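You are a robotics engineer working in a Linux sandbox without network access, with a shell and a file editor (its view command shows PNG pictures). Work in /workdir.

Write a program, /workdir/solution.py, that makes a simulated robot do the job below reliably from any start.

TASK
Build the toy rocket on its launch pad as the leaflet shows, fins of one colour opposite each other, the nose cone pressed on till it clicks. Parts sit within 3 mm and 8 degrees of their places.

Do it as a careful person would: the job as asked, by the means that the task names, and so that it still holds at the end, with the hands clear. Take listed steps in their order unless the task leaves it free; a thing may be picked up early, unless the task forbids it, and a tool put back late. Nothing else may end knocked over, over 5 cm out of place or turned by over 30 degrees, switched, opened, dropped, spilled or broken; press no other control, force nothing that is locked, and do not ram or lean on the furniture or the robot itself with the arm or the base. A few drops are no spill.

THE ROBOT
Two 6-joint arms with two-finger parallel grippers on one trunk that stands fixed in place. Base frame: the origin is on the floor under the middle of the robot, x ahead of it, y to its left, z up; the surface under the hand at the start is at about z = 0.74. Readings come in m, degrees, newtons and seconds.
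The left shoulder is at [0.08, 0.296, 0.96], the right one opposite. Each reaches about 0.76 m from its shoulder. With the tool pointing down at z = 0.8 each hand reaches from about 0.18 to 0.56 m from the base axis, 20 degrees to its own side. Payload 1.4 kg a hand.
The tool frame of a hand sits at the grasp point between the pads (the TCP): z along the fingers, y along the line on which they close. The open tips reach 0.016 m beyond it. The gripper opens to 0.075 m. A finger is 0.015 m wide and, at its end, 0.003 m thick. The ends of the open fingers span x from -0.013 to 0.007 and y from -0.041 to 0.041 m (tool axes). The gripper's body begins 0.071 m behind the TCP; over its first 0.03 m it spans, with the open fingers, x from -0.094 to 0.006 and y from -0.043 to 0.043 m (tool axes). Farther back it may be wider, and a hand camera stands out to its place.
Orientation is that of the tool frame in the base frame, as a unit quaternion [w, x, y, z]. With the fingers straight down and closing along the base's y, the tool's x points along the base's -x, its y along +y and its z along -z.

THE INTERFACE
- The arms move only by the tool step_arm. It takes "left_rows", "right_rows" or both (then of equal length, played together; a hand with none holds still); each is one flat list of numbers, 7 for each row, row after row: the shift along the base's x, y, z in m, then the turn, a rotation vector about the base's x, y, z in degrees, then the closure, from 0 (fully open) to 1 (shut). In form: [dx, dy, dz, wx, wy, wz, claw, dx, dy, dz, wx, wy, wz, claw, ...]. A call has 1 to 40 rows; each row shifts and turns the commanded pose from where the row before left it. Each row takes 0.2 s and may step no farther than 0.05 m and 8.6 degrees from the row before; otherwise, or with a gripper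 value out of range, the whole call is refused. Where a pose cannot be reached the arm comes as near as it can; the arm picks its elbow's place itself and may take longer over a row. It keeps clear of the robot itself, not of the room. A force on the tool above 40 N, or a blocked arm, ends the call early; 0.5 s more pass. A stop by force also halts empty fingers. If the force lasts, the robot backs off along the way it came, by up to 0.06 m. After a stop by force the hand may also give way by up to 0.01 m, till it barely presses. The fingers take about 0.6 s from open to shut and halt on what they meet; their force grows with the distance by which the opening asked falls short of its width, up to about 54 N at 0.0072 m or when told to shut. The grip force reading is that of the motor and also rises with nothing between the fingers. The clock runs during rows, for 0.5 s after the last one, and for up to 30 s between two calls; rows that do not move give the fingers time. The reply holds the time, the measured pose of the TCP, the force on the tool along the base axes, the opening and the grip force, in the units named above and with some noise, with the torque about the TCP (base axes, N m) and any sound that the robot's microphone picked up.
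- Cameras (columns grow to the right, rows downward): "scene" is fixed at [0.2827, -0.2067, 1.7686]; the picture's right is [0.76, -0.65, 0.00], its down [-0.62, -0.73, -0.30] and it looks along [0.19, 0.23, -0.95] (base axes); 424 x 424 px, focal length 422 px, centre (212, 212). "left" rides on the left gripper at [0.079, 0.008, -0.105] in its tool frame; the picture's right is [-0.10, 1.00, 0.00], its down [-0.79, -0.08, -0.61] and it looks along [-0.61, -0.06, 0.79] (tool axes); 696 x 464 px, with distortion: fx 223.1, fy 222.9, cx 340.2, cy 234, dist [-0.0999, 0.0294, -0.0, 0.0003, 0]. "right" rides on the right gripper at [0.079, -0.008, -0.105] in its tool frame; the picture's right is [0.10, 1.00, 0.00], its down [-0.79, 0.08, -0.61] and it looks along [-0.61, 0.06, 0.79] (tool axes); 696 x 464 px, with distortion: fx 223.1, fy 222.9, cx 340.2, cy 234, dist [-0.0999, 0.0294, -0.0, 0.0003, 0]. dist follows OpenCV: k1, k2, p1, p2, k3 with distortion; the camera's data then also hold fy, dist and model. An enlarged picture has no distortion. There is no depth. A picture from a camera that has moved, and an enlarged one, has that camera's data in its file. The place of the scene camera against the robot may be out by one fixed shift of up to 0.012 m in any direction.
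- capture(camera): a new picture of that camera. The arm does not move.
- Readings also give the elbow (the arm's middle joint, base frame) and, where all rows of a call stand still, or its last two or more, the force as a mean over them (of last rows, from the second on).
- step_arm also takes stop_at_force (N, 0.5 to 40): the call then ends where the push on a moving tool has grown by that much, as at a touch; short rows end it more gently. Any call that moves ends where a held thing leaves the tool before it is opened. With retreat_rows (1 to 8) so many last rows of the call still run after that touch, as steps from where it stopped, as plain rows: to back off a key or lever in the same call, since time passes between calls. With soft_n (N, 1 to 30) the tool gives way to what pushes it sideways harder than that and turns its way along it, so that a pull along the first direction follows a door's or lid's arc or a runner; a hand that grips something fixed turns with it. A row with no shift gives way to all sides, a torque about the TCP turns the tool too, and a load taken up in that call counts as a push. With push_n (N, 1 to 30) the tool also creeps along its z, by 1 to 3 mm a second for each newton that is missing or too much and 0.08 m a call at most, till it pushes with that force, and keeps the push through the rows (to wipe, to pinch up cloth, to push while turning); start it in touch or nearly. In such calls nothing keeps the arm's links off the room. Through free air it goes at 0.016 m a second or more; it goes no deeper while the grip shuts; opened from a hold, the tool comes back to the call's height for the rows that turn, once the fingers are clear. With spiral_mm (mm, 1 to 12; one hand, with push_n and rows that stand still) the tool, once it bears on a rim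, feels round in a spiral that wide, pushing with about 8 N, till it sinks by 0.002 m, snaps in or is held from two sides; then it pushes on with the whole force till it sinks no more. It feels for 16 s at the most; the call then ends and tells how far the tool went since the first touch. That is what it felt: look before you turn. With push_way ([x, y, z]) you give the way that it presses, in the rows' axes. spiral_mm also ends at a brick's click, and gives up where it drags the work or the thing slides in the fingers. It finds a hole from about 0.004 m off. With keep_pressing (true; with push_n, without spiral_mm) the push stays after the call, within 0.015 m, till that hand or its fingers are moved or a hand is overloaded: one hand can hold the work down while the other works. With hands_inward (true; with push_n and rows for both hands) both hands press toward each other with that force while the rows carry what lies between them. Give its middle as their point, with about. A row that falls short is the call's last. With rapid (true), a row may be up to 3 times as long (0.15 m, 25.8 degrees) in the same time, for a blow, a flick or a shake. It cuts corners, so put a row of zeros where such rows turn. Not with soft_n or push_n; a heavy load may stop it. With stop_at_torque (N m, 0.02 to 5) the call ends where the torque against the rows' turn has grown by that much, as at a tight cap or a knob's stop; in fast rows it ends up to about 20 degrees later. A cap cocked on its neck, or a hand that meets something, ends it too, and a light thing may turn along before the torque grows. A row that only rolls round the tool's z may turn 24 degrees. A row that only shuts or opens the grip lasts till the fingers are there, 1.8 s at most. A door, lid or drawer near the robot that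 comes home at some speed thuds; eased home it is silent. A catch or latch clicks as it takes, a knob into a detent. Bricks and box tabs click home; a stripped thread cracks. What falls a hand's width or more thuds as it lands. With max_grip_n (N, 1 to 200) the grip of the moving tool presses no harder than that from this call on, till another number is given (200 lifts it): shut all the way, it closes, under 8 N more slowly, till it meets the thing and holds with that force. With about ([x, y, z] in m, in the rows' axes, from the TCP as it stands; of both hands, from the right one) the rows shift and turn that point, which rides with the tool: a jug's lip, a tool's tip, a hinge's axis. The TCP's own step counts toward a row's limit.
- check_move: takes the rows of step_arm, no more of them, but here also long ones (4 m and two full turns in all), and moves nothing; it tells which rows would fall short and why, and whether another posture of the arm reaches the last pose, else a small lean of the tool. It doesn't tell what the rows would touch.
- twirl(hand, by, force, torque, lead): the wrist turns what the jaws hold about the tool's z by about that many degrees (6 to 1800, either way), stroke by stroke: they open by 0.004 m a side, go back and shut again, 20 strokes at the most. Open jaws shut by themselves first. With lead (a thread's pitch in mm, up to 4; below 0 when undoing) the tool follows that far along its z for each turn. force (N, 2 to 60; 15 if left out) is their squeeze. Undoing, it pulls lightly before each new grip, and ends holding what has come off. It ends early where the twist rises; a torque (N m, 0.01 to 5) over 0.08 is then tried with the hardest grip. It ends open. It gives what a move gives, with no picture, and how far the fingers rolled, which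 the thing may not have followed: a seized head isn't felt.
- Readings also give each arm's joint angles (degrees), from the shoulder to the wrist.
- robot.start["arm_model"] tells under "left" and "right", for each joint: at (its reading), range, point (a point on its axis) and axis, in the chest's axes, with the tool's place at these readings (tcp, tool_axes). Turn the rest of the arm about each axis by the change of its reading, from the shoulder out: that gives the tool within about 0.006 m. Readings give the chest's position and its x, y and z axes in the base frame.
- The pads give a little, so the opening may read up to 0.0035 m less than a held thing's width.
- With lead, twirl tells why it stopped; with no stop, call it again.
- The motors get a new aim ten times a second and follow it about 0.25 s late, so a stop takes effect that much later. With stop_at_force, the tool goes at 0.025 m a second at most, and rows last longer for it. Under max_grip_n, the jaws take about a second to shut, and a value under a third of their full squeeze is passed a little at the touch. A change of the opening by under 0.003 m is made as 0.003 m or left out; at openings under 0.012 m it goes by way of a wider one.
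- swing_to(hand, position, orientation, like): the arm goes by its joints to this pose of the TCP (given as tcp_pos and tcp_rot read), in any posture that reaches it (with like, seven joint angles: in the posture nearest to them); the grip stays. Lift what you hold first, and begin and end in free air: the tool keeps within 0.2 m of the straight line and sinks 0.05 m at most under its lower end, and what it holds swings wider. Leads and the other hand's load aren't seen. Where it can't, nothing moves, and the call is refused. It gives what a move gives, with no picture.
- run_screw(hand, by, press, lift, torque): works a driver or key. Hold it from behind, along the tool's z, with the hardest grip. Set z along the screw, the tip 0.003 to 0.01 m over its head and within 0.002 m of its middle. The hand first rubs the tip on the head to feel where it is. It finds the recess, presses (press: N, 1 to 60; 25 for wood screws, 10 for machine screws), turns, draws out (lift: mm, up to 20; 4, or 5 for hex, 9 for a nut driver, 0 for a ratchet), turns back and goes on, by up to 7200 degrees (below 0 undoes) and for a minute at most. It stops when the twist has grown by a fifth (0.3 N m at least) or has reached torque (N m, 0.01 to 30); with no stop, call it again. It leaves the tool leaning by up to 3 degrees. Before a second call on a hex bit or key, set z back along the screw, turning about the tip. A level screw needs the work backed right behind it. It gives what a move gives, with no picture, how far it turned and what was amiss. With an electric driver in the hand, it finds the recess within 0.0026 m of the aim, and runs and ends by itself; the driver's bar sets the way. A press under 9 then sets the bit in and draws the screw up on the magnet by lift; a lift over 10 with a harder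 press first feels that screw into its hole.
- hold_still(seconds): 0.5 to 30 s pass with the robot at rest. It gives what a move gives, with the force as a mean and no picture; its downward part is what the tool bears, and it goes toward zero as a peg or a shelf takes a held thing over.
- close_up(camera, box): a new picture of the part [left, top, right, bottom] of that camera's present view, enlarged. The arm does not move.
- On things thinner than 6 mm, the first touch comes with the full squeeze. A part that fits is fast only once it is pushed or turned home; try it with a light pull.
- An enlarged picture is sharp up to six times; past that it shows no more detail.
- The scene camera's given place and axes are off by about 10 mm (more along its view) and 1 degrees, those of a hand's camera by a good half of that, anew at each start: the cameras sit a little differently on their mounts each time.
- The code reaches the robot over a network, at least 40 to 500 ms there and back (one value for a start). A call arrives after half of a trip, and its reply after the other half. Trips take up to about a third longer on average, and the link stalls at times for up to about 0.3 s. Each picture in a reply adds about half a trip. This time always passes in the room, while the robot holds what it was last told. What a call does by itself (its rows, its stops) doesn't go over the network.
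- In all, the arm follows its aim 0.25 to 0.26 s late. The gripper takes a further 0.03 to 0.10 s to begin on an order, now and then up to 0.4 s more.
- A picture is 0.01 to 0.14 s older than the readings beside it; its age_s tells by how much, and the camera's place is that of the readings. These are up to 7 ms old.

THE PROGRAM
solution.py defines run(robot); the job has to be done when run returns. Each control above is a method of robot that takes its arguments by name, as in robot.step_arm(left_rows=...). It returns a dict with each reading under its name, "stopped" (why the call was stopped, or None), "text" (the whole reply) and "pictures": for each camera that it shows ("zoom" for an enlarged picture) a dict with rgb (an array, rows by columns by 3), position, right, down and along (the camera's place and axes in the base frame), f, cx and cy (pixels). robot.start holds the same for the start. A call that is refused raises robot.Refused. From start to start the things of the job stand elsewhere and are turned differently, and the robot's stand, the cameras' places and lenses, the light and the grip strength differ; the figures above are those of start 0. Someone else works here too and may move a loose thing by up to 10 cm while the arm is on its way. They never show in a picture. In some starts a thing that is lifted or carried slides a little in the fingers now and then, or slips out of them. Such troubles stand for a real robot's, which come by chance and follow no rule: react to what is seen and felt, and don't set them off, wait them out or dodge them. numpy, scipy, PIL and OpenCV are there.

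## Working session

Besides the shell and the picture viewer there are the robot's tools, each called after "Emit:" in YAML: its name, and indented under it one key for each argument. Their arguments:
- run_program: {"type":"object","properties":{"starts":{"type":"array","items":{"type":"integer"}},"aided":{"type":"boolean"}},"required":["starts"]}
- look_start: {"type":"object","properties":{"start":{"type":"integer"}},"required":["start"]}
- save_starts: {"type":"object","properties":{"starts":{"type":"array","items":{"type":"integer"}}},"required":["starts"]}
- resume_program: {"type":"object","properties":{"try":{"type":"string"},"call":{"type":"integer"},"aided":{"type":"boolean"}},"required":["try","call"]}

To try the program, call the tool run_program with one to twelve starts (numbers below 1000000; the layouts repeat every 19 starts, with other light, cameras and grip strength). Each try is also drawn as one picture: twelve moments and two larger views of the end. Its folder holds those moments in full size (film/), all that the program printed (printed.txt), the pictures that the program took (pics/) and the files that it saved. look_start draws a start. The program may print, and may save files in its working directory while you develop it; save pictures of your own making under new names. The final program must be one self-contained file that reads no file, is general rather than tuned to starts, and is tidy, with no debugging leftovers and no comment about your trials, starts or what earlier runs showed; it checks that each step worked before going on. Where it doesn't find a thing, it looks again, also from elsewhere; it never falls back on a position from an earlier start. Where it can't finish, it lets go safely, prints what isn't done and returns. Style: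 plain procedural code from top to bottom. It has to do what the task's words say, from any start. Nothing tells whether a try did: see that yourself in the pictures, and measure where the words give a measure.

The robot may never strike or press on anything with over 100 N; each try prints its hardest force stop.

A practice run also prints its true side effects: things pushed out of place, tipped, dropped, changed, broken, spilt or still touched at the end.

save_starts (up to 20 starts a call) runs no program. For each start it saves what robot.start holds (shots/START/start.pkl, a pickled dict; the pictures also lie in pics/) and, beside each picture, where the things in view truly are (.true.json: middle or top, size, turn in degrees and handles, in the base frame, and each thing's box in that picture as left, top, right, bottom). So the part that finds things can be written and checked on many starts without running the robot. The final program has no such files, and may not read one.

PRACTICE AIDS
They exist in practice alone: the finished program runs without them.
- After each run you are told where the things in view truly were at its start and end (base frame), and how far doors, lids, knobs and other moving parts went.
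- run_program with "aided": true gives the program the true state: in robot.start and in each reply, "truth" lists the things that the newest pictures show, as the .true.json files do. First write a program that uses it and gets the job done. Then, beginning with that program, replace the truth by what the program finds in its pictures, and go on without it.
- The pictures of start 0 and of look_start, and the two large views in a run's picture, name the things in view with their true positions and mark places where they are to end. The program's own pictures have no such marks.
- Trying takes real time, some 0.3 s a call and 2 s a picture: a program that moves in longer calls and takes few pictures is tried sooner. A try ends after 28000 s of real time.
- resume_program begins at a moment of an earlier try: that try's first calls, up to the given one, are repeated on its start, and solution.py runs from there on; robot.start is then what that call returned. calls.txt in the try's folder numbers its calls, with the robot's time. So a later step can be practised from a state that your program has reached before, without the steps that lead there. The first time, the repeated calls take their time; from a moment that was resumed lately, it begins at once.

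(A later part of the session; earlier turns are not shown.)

```bash
cd /workdir && ls -la . dev runs shots | head -120 && cat dev/p0_base.py
```

```text
.:
total 36
drwxr-xr-x  7 agent agent 4096 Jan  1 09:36 .
drwxr-xr-x 22 root  root  4096 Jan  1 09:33 ..
drwxr-xr-x  2 agent agent 4096 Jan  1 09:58 dev
drwxr-xr-x  2 agent agent 4096 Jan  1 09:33 pics
drwxr-xr-x 11 agent agent 4096 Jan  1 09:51 runs
drwxr-xr-x 21 agent agent 4096 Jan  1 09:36 shots
-rw-r--r--  1 agent agent 7848 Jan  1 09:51 solution.py
drwxr-xr-x  3 agent agent 4096 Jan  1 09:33 start0

dev:
total 170104
drwxr-xr-x 2 agent agent      4096 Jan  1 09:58 .
drwxr-xr-x 7 agent agent      4096 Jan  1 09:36 ..
-rw-r--r-- 1 agent agent   1942084 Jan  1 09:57 a.png
-rw-r--r-- 1 agent agent   2317019 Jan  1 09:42 b.png
-rw-r--r-- 1 agent agent      2048 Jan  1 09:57 bundle.py
-rw-r--r-- 1 agent agent   2383446 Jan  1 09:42 c.png
-rw-r--r-- 1 agent agent      1667 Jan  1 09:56 cal.py
-rw-r--r-- 1 agent agent      2502 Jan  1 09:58 cal2.py
-rw-r--r-- 1 agent agent      2530 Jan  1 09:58 cams.pkl
-rw-r--r-- 1 agent agent       659 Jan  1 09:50 col.py
-rw-r--r-- 1 agent agent       475 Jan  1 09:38 e1.py
-rw-r--r-- 1 agent agent      1522 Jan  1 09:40 e2.py
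-rw-r--r-- 1 agent agent      1381 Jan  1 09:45 e3.py
-rw-r--r-- 1 agent agent       840 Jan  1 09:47 e4.py
-rw-r--r-- 1 agent agent      2387 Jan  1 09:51 e5.py
-rw-r--r-- 1 agent agent 162095820 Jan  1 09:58 fits.pkl
-rw-r--r-- 1 agent agent      1022 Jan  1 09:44 g1.py
-rw-r--r-- 1 agent agent      2501 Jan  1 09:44 g2.py
-rw-r--r-- 1 agent agent      5478 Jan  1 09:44 geo.py
-rw-r--r-- 1 agent agent      1834 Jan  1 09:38 kin.py
-rw-r--r-- 1 agent agent      3621 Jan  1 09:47 lab.py
-rw-r--r-- 1 agent agent       960 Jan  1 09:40 mont.py
-rw-r--r-- 1 agent agent      1906 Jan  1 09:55 p0_base.py
-rw-r--r-- 1 agent agent     15696 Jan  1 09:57 p1_vision.py
-rw-r--r-- 1 agent agent       897 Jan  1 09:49 plot.py
-rw-r--r-- 1 agent agent       525 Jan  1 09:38 reach.py
-rw-r--r-- 1 agent agent       755 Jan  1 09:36 sheet.py
-rw-r--r-- 1 agent agent   3337396 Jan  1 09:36 sheet0.png
-rw-r--r-- 1 agent agent   1955004 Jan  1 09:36 sheet1.png
-rw-r--r-- 1 agent agent     19120 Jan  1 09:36 truths.txt
-rw-r--r-- 1 agent agent      1793 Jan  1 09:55 tv.py
-rw-r--r-- 1 agent agent      4406 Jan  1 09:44 vis.py

runs:
total 44
drwxr-xr-x 11 agent agent 4096 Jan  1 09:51 .
drwxr-xr-x  7 agent agent 4096 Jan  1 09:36 ..
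drwxr-xr-x  4 agent agent 4096 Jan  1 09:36 002_start0
drwxr-xr-x  4 agent agent 4096 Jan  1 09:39 003_start0
drwxr-xr-x  4 agent agent 4096 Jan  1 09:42 004_start0
drwxr-xr-x  4 agent agent 4096 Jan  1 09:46 005_start0
drwxr-xr-x  4 agent agent 4096 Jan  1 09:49 006_start0
drwxr-xr-x  4 agent agent 4096 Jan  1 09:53 007_start0
drwxr-xr-x  4 agent agent 4096 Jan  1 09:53 007_start17
drwxr-xr-x  4 agent agent 4096 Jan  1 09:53 007_start6
drwxr-xr-x  4 agent agent 4096 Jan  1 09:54 007_start9

shots:
total 84
drwxr-xr-x 21 agent agent 4096 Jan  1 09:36 .
drwxr-xr-x  7 agent agent 4096 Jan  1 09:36 ..
drwxr-xr-x  3 agent agent 4096 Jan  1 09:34 0
drwxr-xr-x  3 agent agent 4096 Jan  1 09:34 1
drwxr-xr-x  3 agent agent 4096 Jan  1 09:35 10
drwxr-xr-x  3 agent agent 4096 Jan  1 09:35 11
drwxr-xr-x  3 agent agent 4096 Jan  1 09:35 12
drwxr-xr-x  3 agent agent 4096 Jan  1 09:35 13
drwxr-xr-x  3 agent agent 4096 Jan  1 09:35 14
drwxr-xr-x  3 agent agent 4096 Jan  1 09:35 15
drwxr-xr-x  3 agent agent 4096 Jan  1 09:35 16
drwxr-xr-x  3 agent agent 4096 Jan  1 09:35 17
drwxr-xr-x  3 agent agent 4096 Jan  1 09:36 18
drwxr-xr-x  3 agent agent 4096 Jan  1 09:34 2
drwxr-xr-x  3 agent agent 4096 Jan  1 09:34 3
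drwxr-xr-x  3 agent agent 4096 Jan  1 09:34 4
drwxr-xr-x  3 agent agent 4096 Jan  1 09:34 5
drwxr-xr-x  3 agent agent 4096 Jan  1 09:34 6
drwxr-xr-x  3 agent agent 4096 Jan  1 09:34 7
drwxr-xr-x  3 agent agent 4096 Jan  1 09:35 8
drwxr-xr-x  3 agent agent 4096 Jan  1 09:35 9
import cv2
import numpy as np
from scipy.spatial import ConvexHull
from scipy.spatial.transform import Rotation

MM = 0.001
DEG = np.pi / 180
UP = np.array([0.0, 0.0, 1.0])


# ---------------------------------------------------------------- poses

def unit(v):
    v = np.asarray(v, float)
    return v / np.maximum(np.linalg.norm(v, axis=-1, keepdims=True), 1e-12)


def size(v):
    return float(np.linalg.norm(v))


def turn(vector):
    """Rotation matrix of a rotation vector."""
    return cv2.Rodrigues(np.array(vector, float))[0]


def turn_vector(R):
    return Rotation.from_matrix(R).as_rotvec()


def rx(degrees):
    return turn([degrees * DEG, 0, 0])


def ry(degrees):
    return turn([0, degrees * DEG, 0])


def rz(degrees):
    return turn([0, 0, degrees * DEG])


def turn_onto(a, b):
    """The shortest rotation that takes direction a to direction b."""
    a, b = unit(a), unit(b)
    axis = np.cross(a, b)
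    return turn(unit(axis) * np.arctan2(size(axis), a @ b))


def squared_up(M):
    u, _, v = np.linalg.svd(M)
    return u @ v


def pose(R=np.eye(3), p=(0, 0, 0)):
    T = np.eye(4)
    T[:3, :3], T[:3, 3] = R, p
    return T


def inv(T):
    return pose(T[:3, :3].T, -T[:3, :3].T @ T[:3, 3])


def apply(T, points):
    return np.asarray(points, float) @ T[:3, :3].T + T[:3, 3]


def shifted(T, shift):
    return pose(T[:3, :3], T[:3, 3] + shift)


def turned(T, R, centre):
    return pose(R, centre - R @ centre) @ T


def gap(T, goal):
    """Shift and rotation vector that take pose T to the goal."""
    return np.r_[goal[:3, 3] - T[:3, 3], turn_vector(goal[:3, :3] @ T[:3, :3].T)]


def heading(v):
    return np.arctan2(v[1], v[0]) / DEG


def tilt(T):
    return np.arccos(np.clip(T[2, 2], -1, 1)) / DEG


def wrapped(angle, period=360):
    return (angle + period / 2) % period - period / 2


def ramp(x, lo, hi):
    return np.clip((x - lo) / (hi - lo), 0, 1)
```

```bash
cd /workdir && cat dev/p1_vision.py
```

```text
from p0_base import *


# ---------------------------------------------------------------- shapes of the parts (mm)
# A shape is a set of convex solids and of points along its edges. An edge point holds its place,
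# its direction, the paint that borders it and the side on which that paint lies.

def new_shape(paint, is_round=False):
    return dict(paint=paint, round=is_round, solids=[], corners=[], limbs=[], edges=[])


def add_solid(shape, corners):
    corners = np.asarray(corners, float) * MM
    hull = ConvexHull(corners)
    shape["solids"].append(np.unique(np.round(hull.equations, 7), axis=0))
    shape["corners"].append(corners[hull.vertices])


def add_line(shape, a, b, spacing=1.6):
    a, b = np.array(a, float), np.array(b, float)
    count = max(2, round(size(b - a) / spacing + 0.013))
    for s in np.arange(1, count + 1) / (count + 1):
        shape["edges"].append(((a + s * (b - a)) * MM, unit(b - a), shape["paint"], np.zeros(3)))


def add_circle(shape, r, z, paint=None, side=(0, 0), count=64):
    for a in np.arange(count) * 2 * np.pi / count:
        c, s = np.cos(a), np.sin(a)
        shape["edges"].append((np.array([r * c, r * s, z]) * MM, np.array([-s, c, 0]),
                               paint or shape["paint"], np.array([side[0] * c, side[0] * s, side[1]])))


def add_turned(shape, profile):
    """A convex solid of revolution from (radius, height) pairs."""
    a = np.arange(20) * np.pi / 10
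    add_solid(shape, np.vstack([np.c_[r * np.cos(a), r * np.sin(a), z + 0 * a] for r, z in profile]))
    for (r0, z0), (r1, z1) in zip(profile, profile[1:]):
        count = max(1, round((z1 - z0) / 1.6 + 0.013))
        for s in (np.arange(count) + 0.5) / count:
            shape["limbs"].append([(r0 + s * (r1 - r0)) * MM, (z0 + s * (z1 - z0)) * MM, (r1 - r0) / (z1 - z0)])


def block(xs, ys, zs):
    return np.array([[x, y, z] for x in xs for y in ys for z in zs], float)


def finished(shape):
    shape["points"], shape["ways"], shape["paints"], shape["sides"] = map(np.array, zip(*shape["edges"]))
    corners = np.vstack(shape["corners"])
    shape["middle"] = (corners.min(0) + corners.max(0)) / 2
    shape["reach"] = np.linalg.norm(corners - shape["middle"], axis=1).max()
    return shape


def hub_shape(rf=24.2, zf=3.55, rb=16.2, zs=49.9, rs=14.52, ri=9.84, ro=22.02, wi=4.43, wo=6.3, rl=19.85, wg=2.44, rk=16.16, H=65.7):
    shape = new_shape("orange")
    for r, lo, hi in ((rf, 0, zf), (rb, zf, zs), (rs, zs, H)):
        add_turned(shape, [(r, lo), (r, hi)])
    for r, z in ((rf - .1, 0.1), (rf - .1, zf - .1), (rs - .1, H - .1), (ri, H)):
        add_circle(shape, r, z)
    for quarter in range(4):
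        R = rz(90 * quarter)
        add_solid(shape, block((12, rk), (-wi, wi), (zf, zs)) @ R.T)
        for s in (-1, 1):
            add_solid(shape, block((13, ro), (s * wi, s * wo), (zf, zs)) @ R.T)
            add_solid(shape, block((rl, ro), (s * wg, s * wo), (zf, zs)) @ R.T)
            rail = [(15, wo), (ro, wo), (ro, wg), (rl, wg), (rl, wi), (rk, wi), (rk, 0)]
            for (x0, y0), (x1, y1) in zip(rail, rail[1:]):
                add_line(shape, R @ [x0, s * y0, zs], R @ [x1, s * y1, zs])
            for x, y in rail[1:3]:
                add_line(shape, R @ [x, s * y, zf], R @ [x, s * y, zs], 2.2)
    return finished(shape)


def fin_shape(paint, L=44, H=45, h1=16, l1=14, t=2, th=3, w=4):
    shape = new_shape(paint)
    blade = [(th, 0), (L, 0), (L, h1), (l1, H), (th, H)]
    add_solid(shape, [[x, y, z] for x, z in blade + [(1, 0), (1, H)] for y in (-t, t)])
    add_solid(shape, block((0, th), (-w, w), (0, H)))
    for s in (-1, 1):
        for (x0, z0), (x1, z1) in zip(blade, blade[1:]):
            add_line(shape, [x0, s * t, z0], [x1, s * t, z1], 1)
        for x in (0, th):
            add_line(shape, [x, s * w, 0], [x, s * w, H], 1)
        for z in (0, H):
            add_line(shape, [0, s * w, z], [th, s * w, z], 0.8)
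            add_line(shape, [th, s * t, z], [th, s * w, z], 0.8)
    for x, half, z in [(0, w, 0), (0, w, H)] + [(x, t, z) for x, z in blade[1:4]]:
        add_line(shape, [x, -half, z], [x, half, z], 0.8)
    return finished(shape)


def pad_shape(R=56, z1=8.1, z2=14.3, r2=49, rp=8.96, z3=82.35, rt=7.04, ra=42, rb=46.2, H=85.55):
    shape = new_shape("", True)
    add_turned(shape, [(R, 0), (R, z1), (r2, z2)])
    add_turned(shape, [(rp, z2), (rp, z3), (rt, H)])
    for r, z in ((R, 0), (R, z1), (rt, H), (rp, z3)):
        add_circle(shape, r, z, count=int(20 + r))
    add_circle(shape, ra, z2 + 0.2, "yellow", (1, 0), 90)
    add_circle(shape, rb, z2 + 0.2, "yellow", (-1, 0), 90)
    return finished(shape)


def tube_shape(r=21.65, ri=15.05, a=62.45, b=65.25, c=69.5, d=83.3, H=94.4):
    shape = new_shape("", True)
    add_turned(shape, [(r, 0), (r, H)])
    for z in (0, H):
        add_circle(shape, r, z)
        add_circle(shape, ri, z)
    for paint, lo, hi in (("blue", a, b), ("red", c, d)):
        add_circle(shape, r + 0.1, lo, paint, (0, 1))
        add_circle(shape, r + 0.1, hi, paint, (0, -1))
    shape["bands"] = [("red", c * MM, d * MM)]
    return finished(shape)


def cone_shape(rs=14.74, rc=13.25, zc=1.5, zs=12, r=21.6, H=66, r1=21.3, r2=20.2, r3=18.2, r4=15.5, r5=12.5, r6=9.3, r7=6, r8=3):
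    shape = new_shape("red", True)
    add_turned(shape, [(rc, 0), (rs, zc), (rs, zs)])
    add_turned(shape, [(r, zs), (r1, 22), (r2, 32), (r3, 41), (r4, 49), (r5, 55), (r6, 60), (r7, 63.5), (r8, H - 0.5)])
    for radius, z in ((rc, 0), (r, zs)):
        add_circle(shape, radius, z)
    return finished(shape)


def holder_shape(a=70, b=28, t=4, x0=-11, x1=11, y0=2.4, y1=6.4, H=14):
    shape = new_shape("tan")
    boxes = [((-b, b), (-a, a), (0, t))]
    boxes += [((x0, x1), (y + s * y0, y + s * y1), (t, H)) for y in (-54, -18, 18, 54) for s in (-1, 1)]
    for xs, ys, zs in boxes:
        add_solid(shape, block(xs, ys, zs))
        for z in zs[zs[0] > 0:]:
            for x in xs:
                add_line(shape, [x, ys[0], z], [x, ys[1], z], 2.5)
            for y in ys:
                add_line(shape, [xs[0], y, z], [xs[1], y, z], 2.5)
    return finished(shape)


# ---------------------------------------------------------------- seeing a shape in a picture

PAINTS = {"orange": (6, 10, 25, 31, 0.38, 0.55), "red": (-22, -14, 7, 11, 0.38, 0.55),
          "yellow": (31, 37, 64, 74, 0.42, 0.58), "tan": (15, 21, 35, 41, 0.24, 0.34),
          "blue": (-175, -160, -115, -95, 0.22, 0.40), "green": (58, 75, 170, 185, 0.10, 0.20)}


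def paint_share(rgb, paint):
    """From 0 to 1: how surely each pixel shows this paint."""
    hue, sat, val = np.moveaxis(cv2.cvtColor(rgb.astype(np.float32), cv2.COLOR_RGB2HSV), -1, 0)
    if paint == "dark":
        return ramp(val, 100, 55) * ramp(sat, 0.6, 0.45)
    h0, h1, h2, h3, s0, s1 = PAINTS[paint]
    hue = (h1 + h2) / 2 + wrapped(hue - (h1 + h2) / 2)
    return ramp(hue, h0, h1) * ramp(hue, h3, h2) * ramp(sat, s0, s1) * ramp(sat * val, 6, 14)


def project(view, points):
    q = apply(inv(view["T"]), points)
    return q[..., :2] / np.maximum(q[..., 2:], 0.005) * view["f"] + view["c"]


def ray(view, uv):
    return view["T"][:3, :3] @ unit(np.r_[(np.asarray(uv) - view["c"]) / view["f"], 1])


def blocked(solids, eye, points, far=1.0, slack=8e-5):
    """Which of the rays from the eye to the points (or beyond) run into one of the solids."""
    hit = np.zeros(len(points), bool)
    for planes in solids:
        rate = (points - eye) @ planes[:, :3].T
        at = -(planes[:, :3] @ eye + planes[:, 3] + slack) / np.where(np.abs(rate) < 1e-12, 1e-12, rate)
        hit |= np.where(rate < 0, at, 0).max(1).clip(0) < np.where(rate >= 0, at, far).min(1).clip(None, far)
    return hit


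def outline(shape, eye):
    """The shape's edge points, with those of its curved sides as seen from the eye."""
    points, ways, paints, sides = (shape[k] for k in ("points", "ways", "paints", "sides"))
    if shape["limbs"]:
        r, z, slope = np.array(shape["limbs"] * 2).T
        cos = (r + slope * (eye[2] - z)) / max(size(eye[:2]), 1e-6)
        a = heading(eye) * DEG + np.arccos(np.clip(cos, -1, 1)) * np.repeat([-1, 1], len(r) // 2)
        r = r * (np.abs(cos) < 1)
        colour = np.full(len(r), shape["paint"], "U8")
        for paint, lo, hi in shape.get("bands", ()):
            colour[(z > lo) & (z < hi)] = paint
        points = np.vstack([points, np.c_[r * np.cos(a), r * np.sin(a), z]])
        ways = np.vstack([ways, unit(np.c_[slope * np.cos(a), slope * np.sin(a), np.ones(len(r))])])
        paints, sides = np.r_[paints, colour], np.vstack([sides, np.zeros((len(r), 3))])
    return points, ways, paints, sides


def seen_edges(view, shape, T, hiders=()):
    """The edge points that this view can see, each with the way out of its paint."""
    eye = apply(inv(T), view["T"][:3, 3])
    points, ways, paints, sides = outline(shape, eye)
    out = np.cross(ways, unit(points - eye))
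    keep = ~blocked(shape["solids"], eye, points) & (np.linalg.norm(out, axis=1) > 0.2)
    for other, place in hiders:
        keep &= ~blocked(other["solids"], apply(inv(place), view["T"][:3, 3]), apply(inv(place) @ T, points))
    points, ways, paints, sides, out = points[keep], ways[keep], paints[keep], sides[keep], unit(out[keep])
    ahead, behind = (blocked(shape["solids"], eye, points + s * out, 9, 0) for s in (7e-4, -7e-4))
    facing = np.sum(out * sides, axis=1)
    rim = (ahead != behind) & ~sides.any(axis=1)
    out[np.where(rim, ahead, facing > 0)] *= -1
    paints = np.where(rim | (np.abs(facing) > 0.15), paints, "")
    return dict(index=np.nonzero(keep)[0], points=points, out=out, paints=paints, rim=rim)


def in_picture(view, edges, T):
    """Pixel places of the edge points, and the pixel directions out of their paint."""
    uv = project(view, apply(T, edges["points"]))
    return uv, unit(project(view, apply(T, edges["points"] + 1e-4 * edges["out"])) - uv)


def find_edges(view, edges, T, span):
    """Looks across each edge for the real one: its offset in pixels and how sure it is."""
    uv, out = in_picture(view, edges, T)
    steps = np.arange(-span - 3, span + 4)
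    strips = 0
    for along in (-1.5, 0, 1.5):
        grid = (uv[:, None] + out[:, None] * steps[:, None] + along * out[:, None, ::-1] * [-1, 1]).astype(np.float32)
        strips = strips + cv2.remap(view["rgb"], grid[..., 0], grid[..., 1], cv2.INTER_LINEAR,
                                    borderMode=cv2.BORDER_REPLICATE) / 3
    slope = np.linalg.norm(strips[:, 2:] - strips[:, :-2], axis=2)[:, 1:-1]
    middle = slope[:, 1:-1]
    contrast = middle / (strips[:, 3:-3].mean(2) + 25)
    sure = (middle >= slope[:, 2:]) * (middle > slope[:, :-2]) * np.sqrt(ramp(contrast, 0.04, 0.3))
    for paint in set(edges["paints"]) - {""}:
        rows = edges["paints"] == paint
        share = paint_share(strips[rows], paint)
        sure[rows] *= ramp(np.maximum(share[:, :-6], share[:, 1:-5]) - share[:, 6:], 0.05, 0.5)
    best = (sure * np.exp(-(steps[3:-3] / (span + 1)) ** 2)).argmax(1)
    rows = np.arange(len(best))
    a, b, c = slope[rows, best], slope[rows, best + 1], slope[rows, best + 2]
    offset = best - span + np.clip(0.5 * (a - c) / np.minimum(a - 2 * b + c, -1e-6), -0.5, 0.5)
    inside = np.all((uv > 3) & (uv < np.array(view["rgb"].shape[1::-1]) - 4), axis=1)
    return offset, sure[rows, best] * inside, out


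def fit(views, shape, start, spread, spans=(14, 10, 7, 5, 4, 3, 3), hiders=(), expected=None):
    """Moves the shape from its start pose till its edges lie on those in the views. The spread
    (metres, degrees) says how far off the expected pose may be. Gives the pose and the share
    of the edges that were found."""
    T, expected = start, start if expected is None else expected
    trust = np.diag(np.repeat([1 / spread[0], 1 / (spread[1] * DEG)], 3)) ** 2
    for round_, span in enumerate(spans):
        if round_ in (0, len(spans) // 2, len(spans) - 1):
            sets = [seen_edges(view, shape, T, hiders) for view in views]
        centre = apply(T, shape["middle"])
        rates, offsets, weights, counts = [], [], [], []
        for view, edges in zip(views, sets):
            if not len(edges["points"]):
                continue
            offset, sure, out = find_edges(view, edges, T, span)
            points = apply(T, edges["points"])
            q = apply(inv(view["T"]), points)
            rate = np.c_[out, -np.sum(out * q[:, :2], axis=1) / q[:, 2]] * view["f"] / q[:, 2:] @ view["T"][:3, :3].T
            count = np.where(edges["paints"] != "", 1, np.where(edges["rim"], 0.7, 0.3))
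            rates.append(np.c_[rate, np.cross(points - centre, rate)])
            offsets.append(offset)
            weights.append(sure * count ** (3 if span > 7 else 1))
            counts.append(count)
        if not rates:
            return T, 0.0
        J, offset, weight, count = map(np.concatenate, (rates, offsets, weights, counts))
        pull = np.r_[apply(expected, shape["middle"]) - centre, gap(T, expected)[3:]]
        x = np.zeros(6)
        for _ in range(5):
            w = weight / (1 + ((offset - J @ x) / (0.35 * span)) ** 2) ** 2 / (0.6 * span) ** 2
            x = np.linalg.solve(J.T @ (J * w[:, None]) + trust, J.T @ (w * offset) + trust @ pull)
        T = shifted(turned(T, turn(x[3:]), centre), x[:3])
    found = np.sum(count * ramp(weight / count, 0.1, 0.5) * ramp(np.abs(offset - J @ x), 2, 1))
    return T, found / count.sum()


def slide_over(view, shape, T, limit, hiders=()):
    """Slides the shape across the view, by up to the limit (m), to where its paints match best."""
    edges = seen_edges(view, shape, T, hiders)
    if not np.any(edges["paints"] != ""):
        return 0.0, T
    eye, centre = view["T"][:3, 3], apply(T, shape["middle"])
    n = int(np.clip(limit * view["f"] / apply(inv(view["T"]), centre)[2] / 4, 2, 70))
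    uv, out = in_picture(view, edges, T)
    total = np.zeros((2 * n + 1, 2 * n + 1), np.float32)
    for paint in set(edges["paints"]) - {""}:
        if paint not in view["maps"]:
            small = cv2.resize(paint_share(view["rgb"], paint), None, fx=0.25, fy=0.25, interpolation=cv2.INTER_AREA)
            view["maps"][paint] = cv2.copyMakeBorder(cv2.GaussianBlur(small, (0, 0), 1), *[200] * 4, cv2.BORDER_CONSTANT)
        share, rows = view["maps"][paint], edges["paints"] == paint
        sides = [np.round((uv[rows] - 1.5) / 4 + s * out[rows]).astype(int) + 200 - n for s in (-1.3, 1.8)]
        for (u0, v0), (u1, v1) in zip(*np.clip(sides, 0, np.array(share.shape[::-1]) - 2 * n - 1)):
            total += (share[v0:v0 + 2 * n + 1, u0:u0 + 2 * n + 1] - share[v1:v1 + 2 * n + 1, u1:u1 + 2 * n + 1]).clip(0)
    v, u = np.mgrid[-n:n + 1, -n:n + 1]
    total *= (1 - 0.25 * (u * u + v * v) / n ** 2) / np.sum(edges["paints"] != "")
    best = total.argmax()
    way = ray(view, project(view, centre) + 4 * np.array([u.flat[best], v.flat[best]]))
    return float(total.flat[best]), shifted(T, eye + way * size(centre - eye) - centre)


def locate(view, shape, guesses, limit, spread, hiders=(), keep=3):
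    """The best fit of the shape near any of the guessed poses."""
    eye, slid = view["T"][:3, 3], []
    for T in guesses:
        way = unit(apply(T, shape["middle"]) - eye)
        depths = (0,) if limit < 0.012 else (-0.5 * limit, 0, 0.5 * limit)
        slid.append(sorted((slide_over(view, shape, shifted(T, way * d), limit, hiders) for d in depths),
                           key=lambda s: -s[0]))
    starts = [T for _, T in sorted((s for group in slid for s in group[:2]), key=lambda s: -s[0])[:keep]]
    return max((fit([view], shape, T, spread, hiders=hiders) for T in starts), key=lambda f: f[1])
```

```bash
cd /workdir && cat dev/kin.py dev/lab.py dev/tv.py dev/mont.py
```

```text
import numpy as np, pickle
from scipy.spatial.transform import Rotation as Rot
JOINTS=[0,1,3,4,5,6]
def rv(v): return Rot.from_rotvec(v).as_matrix()
def rx(a): return rv([np.radians(a),0,0])
def ry(a): return rv([0,np.radians(a),0])
def rz(a): return rv([0,0,np.radians(a)])
def pose(R,p):
    T=np.eye(4);T[:3,:3]=R;T[:3,3]=p;return T
def quat(q): return Rot.from_quat([q[1],q[2],q[3],q[0]]).as_matrix()
def ortho(M):
    u,_,v=np.linalg.svd(M);return u@v
def arm_from(start,side):
    m=start['arm_model'][side]
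    C=np.array(start['chest axes']).T; c=np.array(start['chest position'])
    ax=np.array([C@m['axis'][j] for j in JOINTS]); ax/=np.linalg.norm(ax,axis=1)[:,None]
    return dict(at=np.radians([m['at'][j] for j in JOINTS]),lim=np.radians([m['range'][j] for j in JOINTS]),
      pt=np.array([C@m['point'][j]+c for j in JOINTS]),ax=ax,T=pose(ortho(C@np.array(m['tool_axes']).T),C@m['tcp']+c))
def fk(a,q,jac=False):
    T=np.eye(4);P=[];A=[]
    for j in range(6):
        P.append(T[:3,:3]@a['pt'][j]+T[:3,3]);A.append(T[:3,:3]@a['ax'][j])
        R=rv(a['ax'][j]*(q[j]-a['at'][j]))
        T=T@pose(R,a['pt'][j]-R@a['pt'][j])
    T=T@a['T']
    if not jac: return T
    A=np.array(A);P=np.array(P)
    return T,np.vstack([np.cross(A,T[:3,3]-P).T,A.T]),P
def err(T,G):
    return np.r_[G[:3,3]-T[:3,3],Rot.from_matrix(G[:3,:3]@T[:3,:3].T).as_rotvec()]
def ik(a,G,q0,margin=0):
    q=np.array(q0,float);W=np.array([1,1,1,.2,.2,.2])
    for i in range(80):
        T,J,_=fk(a,q,True);e=err(T,G)*W
        if np.linalg.norm(e)<1e-6:break
        J=J*W[:,None]
        d=np.linalg.solve(J.T@J+1e-5*np.eye(6),J.T@e)
        d*=min(1,0.3/np.abs(d).max())
        q=np.clip(q+d,a['lim'][:,0]+margin,a['lim'][:,1]-margin)
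    return q,np.linalg.norm(e)
DOWN=np.diag([-1.,1,-1])
def tool(yaw,lean): return rz(yaw)@ry(-lean)@DOWN
import time, pickle
LOG=[]
S={}
def note(tag,r,**kw):
    d={k:v for k,v in r.items() if k not in('arm_model',)}
    d['tag']=tag; d['cmd']={h:S[h]['cmd'].copy() for h in ('left','right')}; d.update(kw)
    LOG.append(d); S['last']=r if 'left_tcp_pos' in r else S['last']
    return r
def init(robot):
    S['robot']=robot;S['last']=robot.start
    for h in('left','right'):
        S[h]=dict(cmd=meas(h),claw=0.0)
    note('start',robot.start)
def meas(h,r=None):
    r=r or S['last']
    return pose(quat(r[h+'_tcp_rot']),r[h+'_tcp_pos'])
def go(h,G,claw=None,step=0.03,turn=6,rest=0,tag='go',**kw):
    e=err(S[h]['cmd'],G)
    n=int(max(1,np.ceil(np.linalg.norm(e[:3])/step),np.ceil(np.degrees(np.linalg.norm(e[3:]))/turn)))
    if claw is not None: S[h]['claw']=claw
    rows=[list(e[:3]/n)+list(np.degrees(e[3:])/n)+[S[h]['claw']]]*n+[[0]*6+[S[h]['claw']]]*rest
    for i in range(0,len(rows),40):
        r=S['robot'].step_arm(**{h+'_rows':[float(x) for row in rows[i:i+40] for x in row]},**kw)
    S[h]['cmd']=G.copy()
    return note(tag,r)
def show(h,tag=''):
    r=S['last'];e=err(S[h]['cmd'],meas(h))
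    print(tag,'err',np.round(e[:3]*1000,1),np.round(np.degrees(e[3:]),2),'q',r[h+'_joint angles'],'F',r[h+'_ft_force'],r['stopped'],r['clock'])
def shift(T,d,w=(0,0,0)):
    return pose(rv(np.radians(w))@T[:3,:3],T[:3,3]+d)
def save():
    for d in LOG:
        if 'pictures' in d: d['pictures']={k:dict(v) for k,v in d['pictures'].items()}
    pickle.dump(LOG,open('log.pkl','wb'))
import cv2
def proj(pic,P):
    P=np.atleast_2d(P)-pic['position']
    x=P@pic['right'];y=P@pic['down'];z=P@pic['along']
    x,y=x/z,y/z
    if 'dist' in pic:
        r2=x*x+y*y;k=1+pic['dist'][0]*r2+pic['dist'][1]*r2*r2;x,y=x*k,y*k
    return np.c_[pic['cx']+pic['f']*x,pic['cy']+pic.get('fy',pic['f'])*y]
def cap(h,tag='cap'):
    r=S['robot'].capture(camera=h);note(tag,r);return r['pictures'][h]
def zoom(h,uv,mag,tag='zoom'):
    w,hh=348/mag,232/mag
    u=np.clip(uv[0],w,696-w);v=np.clip(uv[1],hh,464-hh)
    r=S['robot'].close_up(camera=h,box=[int(u-w),int(v-hh),int(u+w),int(v+hh)]);note(tag,r,cam=h);return r['pictures']['zoom']
def blob(pic,uv,rad=60):
    im=pic['rgb'].astype(float);hsv=cv2.cvtColor(pic['rgb'],cv2.COLOR_RGB2HSV)
    m=(hsv[...,1]>150)&(hsv[...,2]>40)&((hsv[...,0]<30)|(hsv[...,0]>100))
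    v,u=np.nonzero(m)
    for i in range(4):
        k=(u-uv[0])**2+(v-uv[1])**2<rad**2
        if k.sum()>20: uv=np.array([u[k].mean(),v[k].mean()])
    return uv
def shot(h,P,mag,tag,useblob=True):
    p=cap(h,tag+'_full');uv=proj(p,P)[0]
    if useblob: uv=blob(p,uv)
    return zoom(h,uv,mag,tag)
def view(h,P,yaw,lean,dist,up=22):
    R=tool(yaw,lean);a=np.radians(37.6-up)
    d=R@np.array([-np.sin(a),0,np.cos(a)])
    return pose(R,np.array(P)-d*dist-R@np.array([0.079,0,-0.105]))
def hop(h,G,z=0.93):
    c=S[h]['cmd']
    if c[2,3]<z: go(h,pose(c[:3,:3],[c[0,3],c[1,3],z]))
    go(h,pose(G[:3,:3],[G[0,3],G[1,3],max(z,G[2,3])]))
    return go(h,G,rest=3)
OUT=[]
def say(*a): OUT.append(' '.join(str(x) for x in a));open('out.txt','w').write('\n'.join(OUT)+'\n')
def play(h,Ts,tag='play',**kw):
    rows=[];c=S[h]['cmd']
    for T in Ts:
        e=err(c,T);rows+=list(e[:3])+list(np.degrees(e[3:]))+[S[h]['claw']];c=T
    r=S['robot'].step_arm(**{h+'_rows':[float(x) for x in rows]},**kw);S[h]['cmd']=c.copy()
    return note(tag,r)
def qread(h): return np.radians([S['last'][h+'_joint angles'][j] for j in JOINTS])
def qfine(a,h):
    q=qread(h);T,J,_=fk(a,q,True);e=err(T,meas(h))
    W=np.array([1/5e-5]*3+[1/7e-4]*3);J=J*W[:,None]
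    return q+np.linalg.solve(J.T@J+np.eye(6)/6e-4**2,J.T@(e*W))
from p1_vision import *
from mont import *
np.set_printoptions(precision=2,suppress=True,linewidth=200)
def mkview(pic):
    return dict(raw=pic['rgb'],rgb=cv2.GaussianBlur(pic['rgb'].astype(np.float32),(0,0),0.8),maps={},f=pic['f'],c=np.array([pic['cx'],pic['cy']])-.5,T=pose(squared_up(np.c_[pic['right'],pic['down'],pic['along']]),pic['position']))
def draw(v,m,T,img=None,hiders=(),text=None):
    img=v['raw'].copy() if img is None else img
    e=seen_edges(v,m,T,hiders)
    if len(e['points']):
      uv,n=in_picture(v,e,T)
      for (x,y),p,r in zip(uv.clip(-99,999),e['paints'],e['rim']): cv2.circle(img,(int(x*16),int(y*16)),18,(255,255,255) if p else (255,0,255) if r else (0,255,255),-1,cv2.LINE_AA,4)
    if text: cv2.putText(img,text,(5,28),0,.9,(255,255,0),2)
    return img
SH={'fin hub':hub_shape(),'launch pad':pad_shape(),'rocket body tube':tube_shape(),'nose cone':cone_shape(),'fin holder':holder_shape()}
def true_poses(t):
    m=SH[t['name']];c=np.array(t['centre'])
    if t['tilt']>45: Rs=[rz(y)@ry(t['tilt']) for y in range(0,360,15)]
    else: Rs=[rz(t['yaw']+(90 if t['name']=='fin holder' else 0))]
    return [pose(R,c-R@m['middle']) for R in Rs]
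if __name__=='__main__':
    import time
    res=[]
    for run in sys.argv[1:]:
        L=load(run);th=L[0]['things'];t0=time.time();sc={}
        for d in L:
            if d['tag'] in SH:
                v=mkview(d['pictures']['zoom']);G=true_poses(th[d['tag']])
                T,s=locate(v,SH[d['tag']],G,0.035,(0.03,6))
                res.append(dict(run=run,name=d['tag'],pic=d['pictures']['zoom'],T=T,s=s,T0=G[0],h=d['cam'],state=d['state']));sc.setdefault(d['tag'],[]).append(s)
        print(run,time.time()-t0)
        for k in sc:print('  ',k,np.array(sc[k]))
    pickle.dump(res,open('fits.pkl','wb'))
import sys,pickle,glob,cv2,numpy as np,re
def load(run):
    return pickle.load(open(glob.glob(f'/workdir/runs/{run}*/log.pkl')[0],'rb'))
def sheet(ims,cols,out='/workdir/dev/a.png',scale=1):
    ims=[cv2.resize(i,None,fx=scale,fy=scale,interpolation=cv2.INTER_AREA if scale<1 else cv2.INTER_CUBIC) for i in ims]
    H=max(i.shape[0] for i in ims);W=max(i.shape[1] for i in ims);rows=-(-len(ims)//cols)
    sh=np.zeros((H*rows,W*cols,3),np.uint8)
    for k,i in enumerate(ims): sh[k//cols*H:k//cols*H+i.shape[0],k%cols*W:k%cols*W+i.shape[1]]=i
    cv2.imwrite(out,sh[...,::-1])
if __name__=='__main__':
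    L=load(sys.argv[1]);ims=[]
    for d in L:
        if re.fullmatch(sys.argv[2],d['tag']):
            for p in d['pictures'].values():
                im=p['rgb'].copy();cv2.putText(im,d['tag'],(5,20),0,0.6,(255,255,0),1);ims.append(im)
    sheet(ims,int(sys.argv[3]),'/workdir/dev/'+(sys.argv[5] if len(sys.argv)>5 else 'a')+'.png',float(sys.argv[4]))
```

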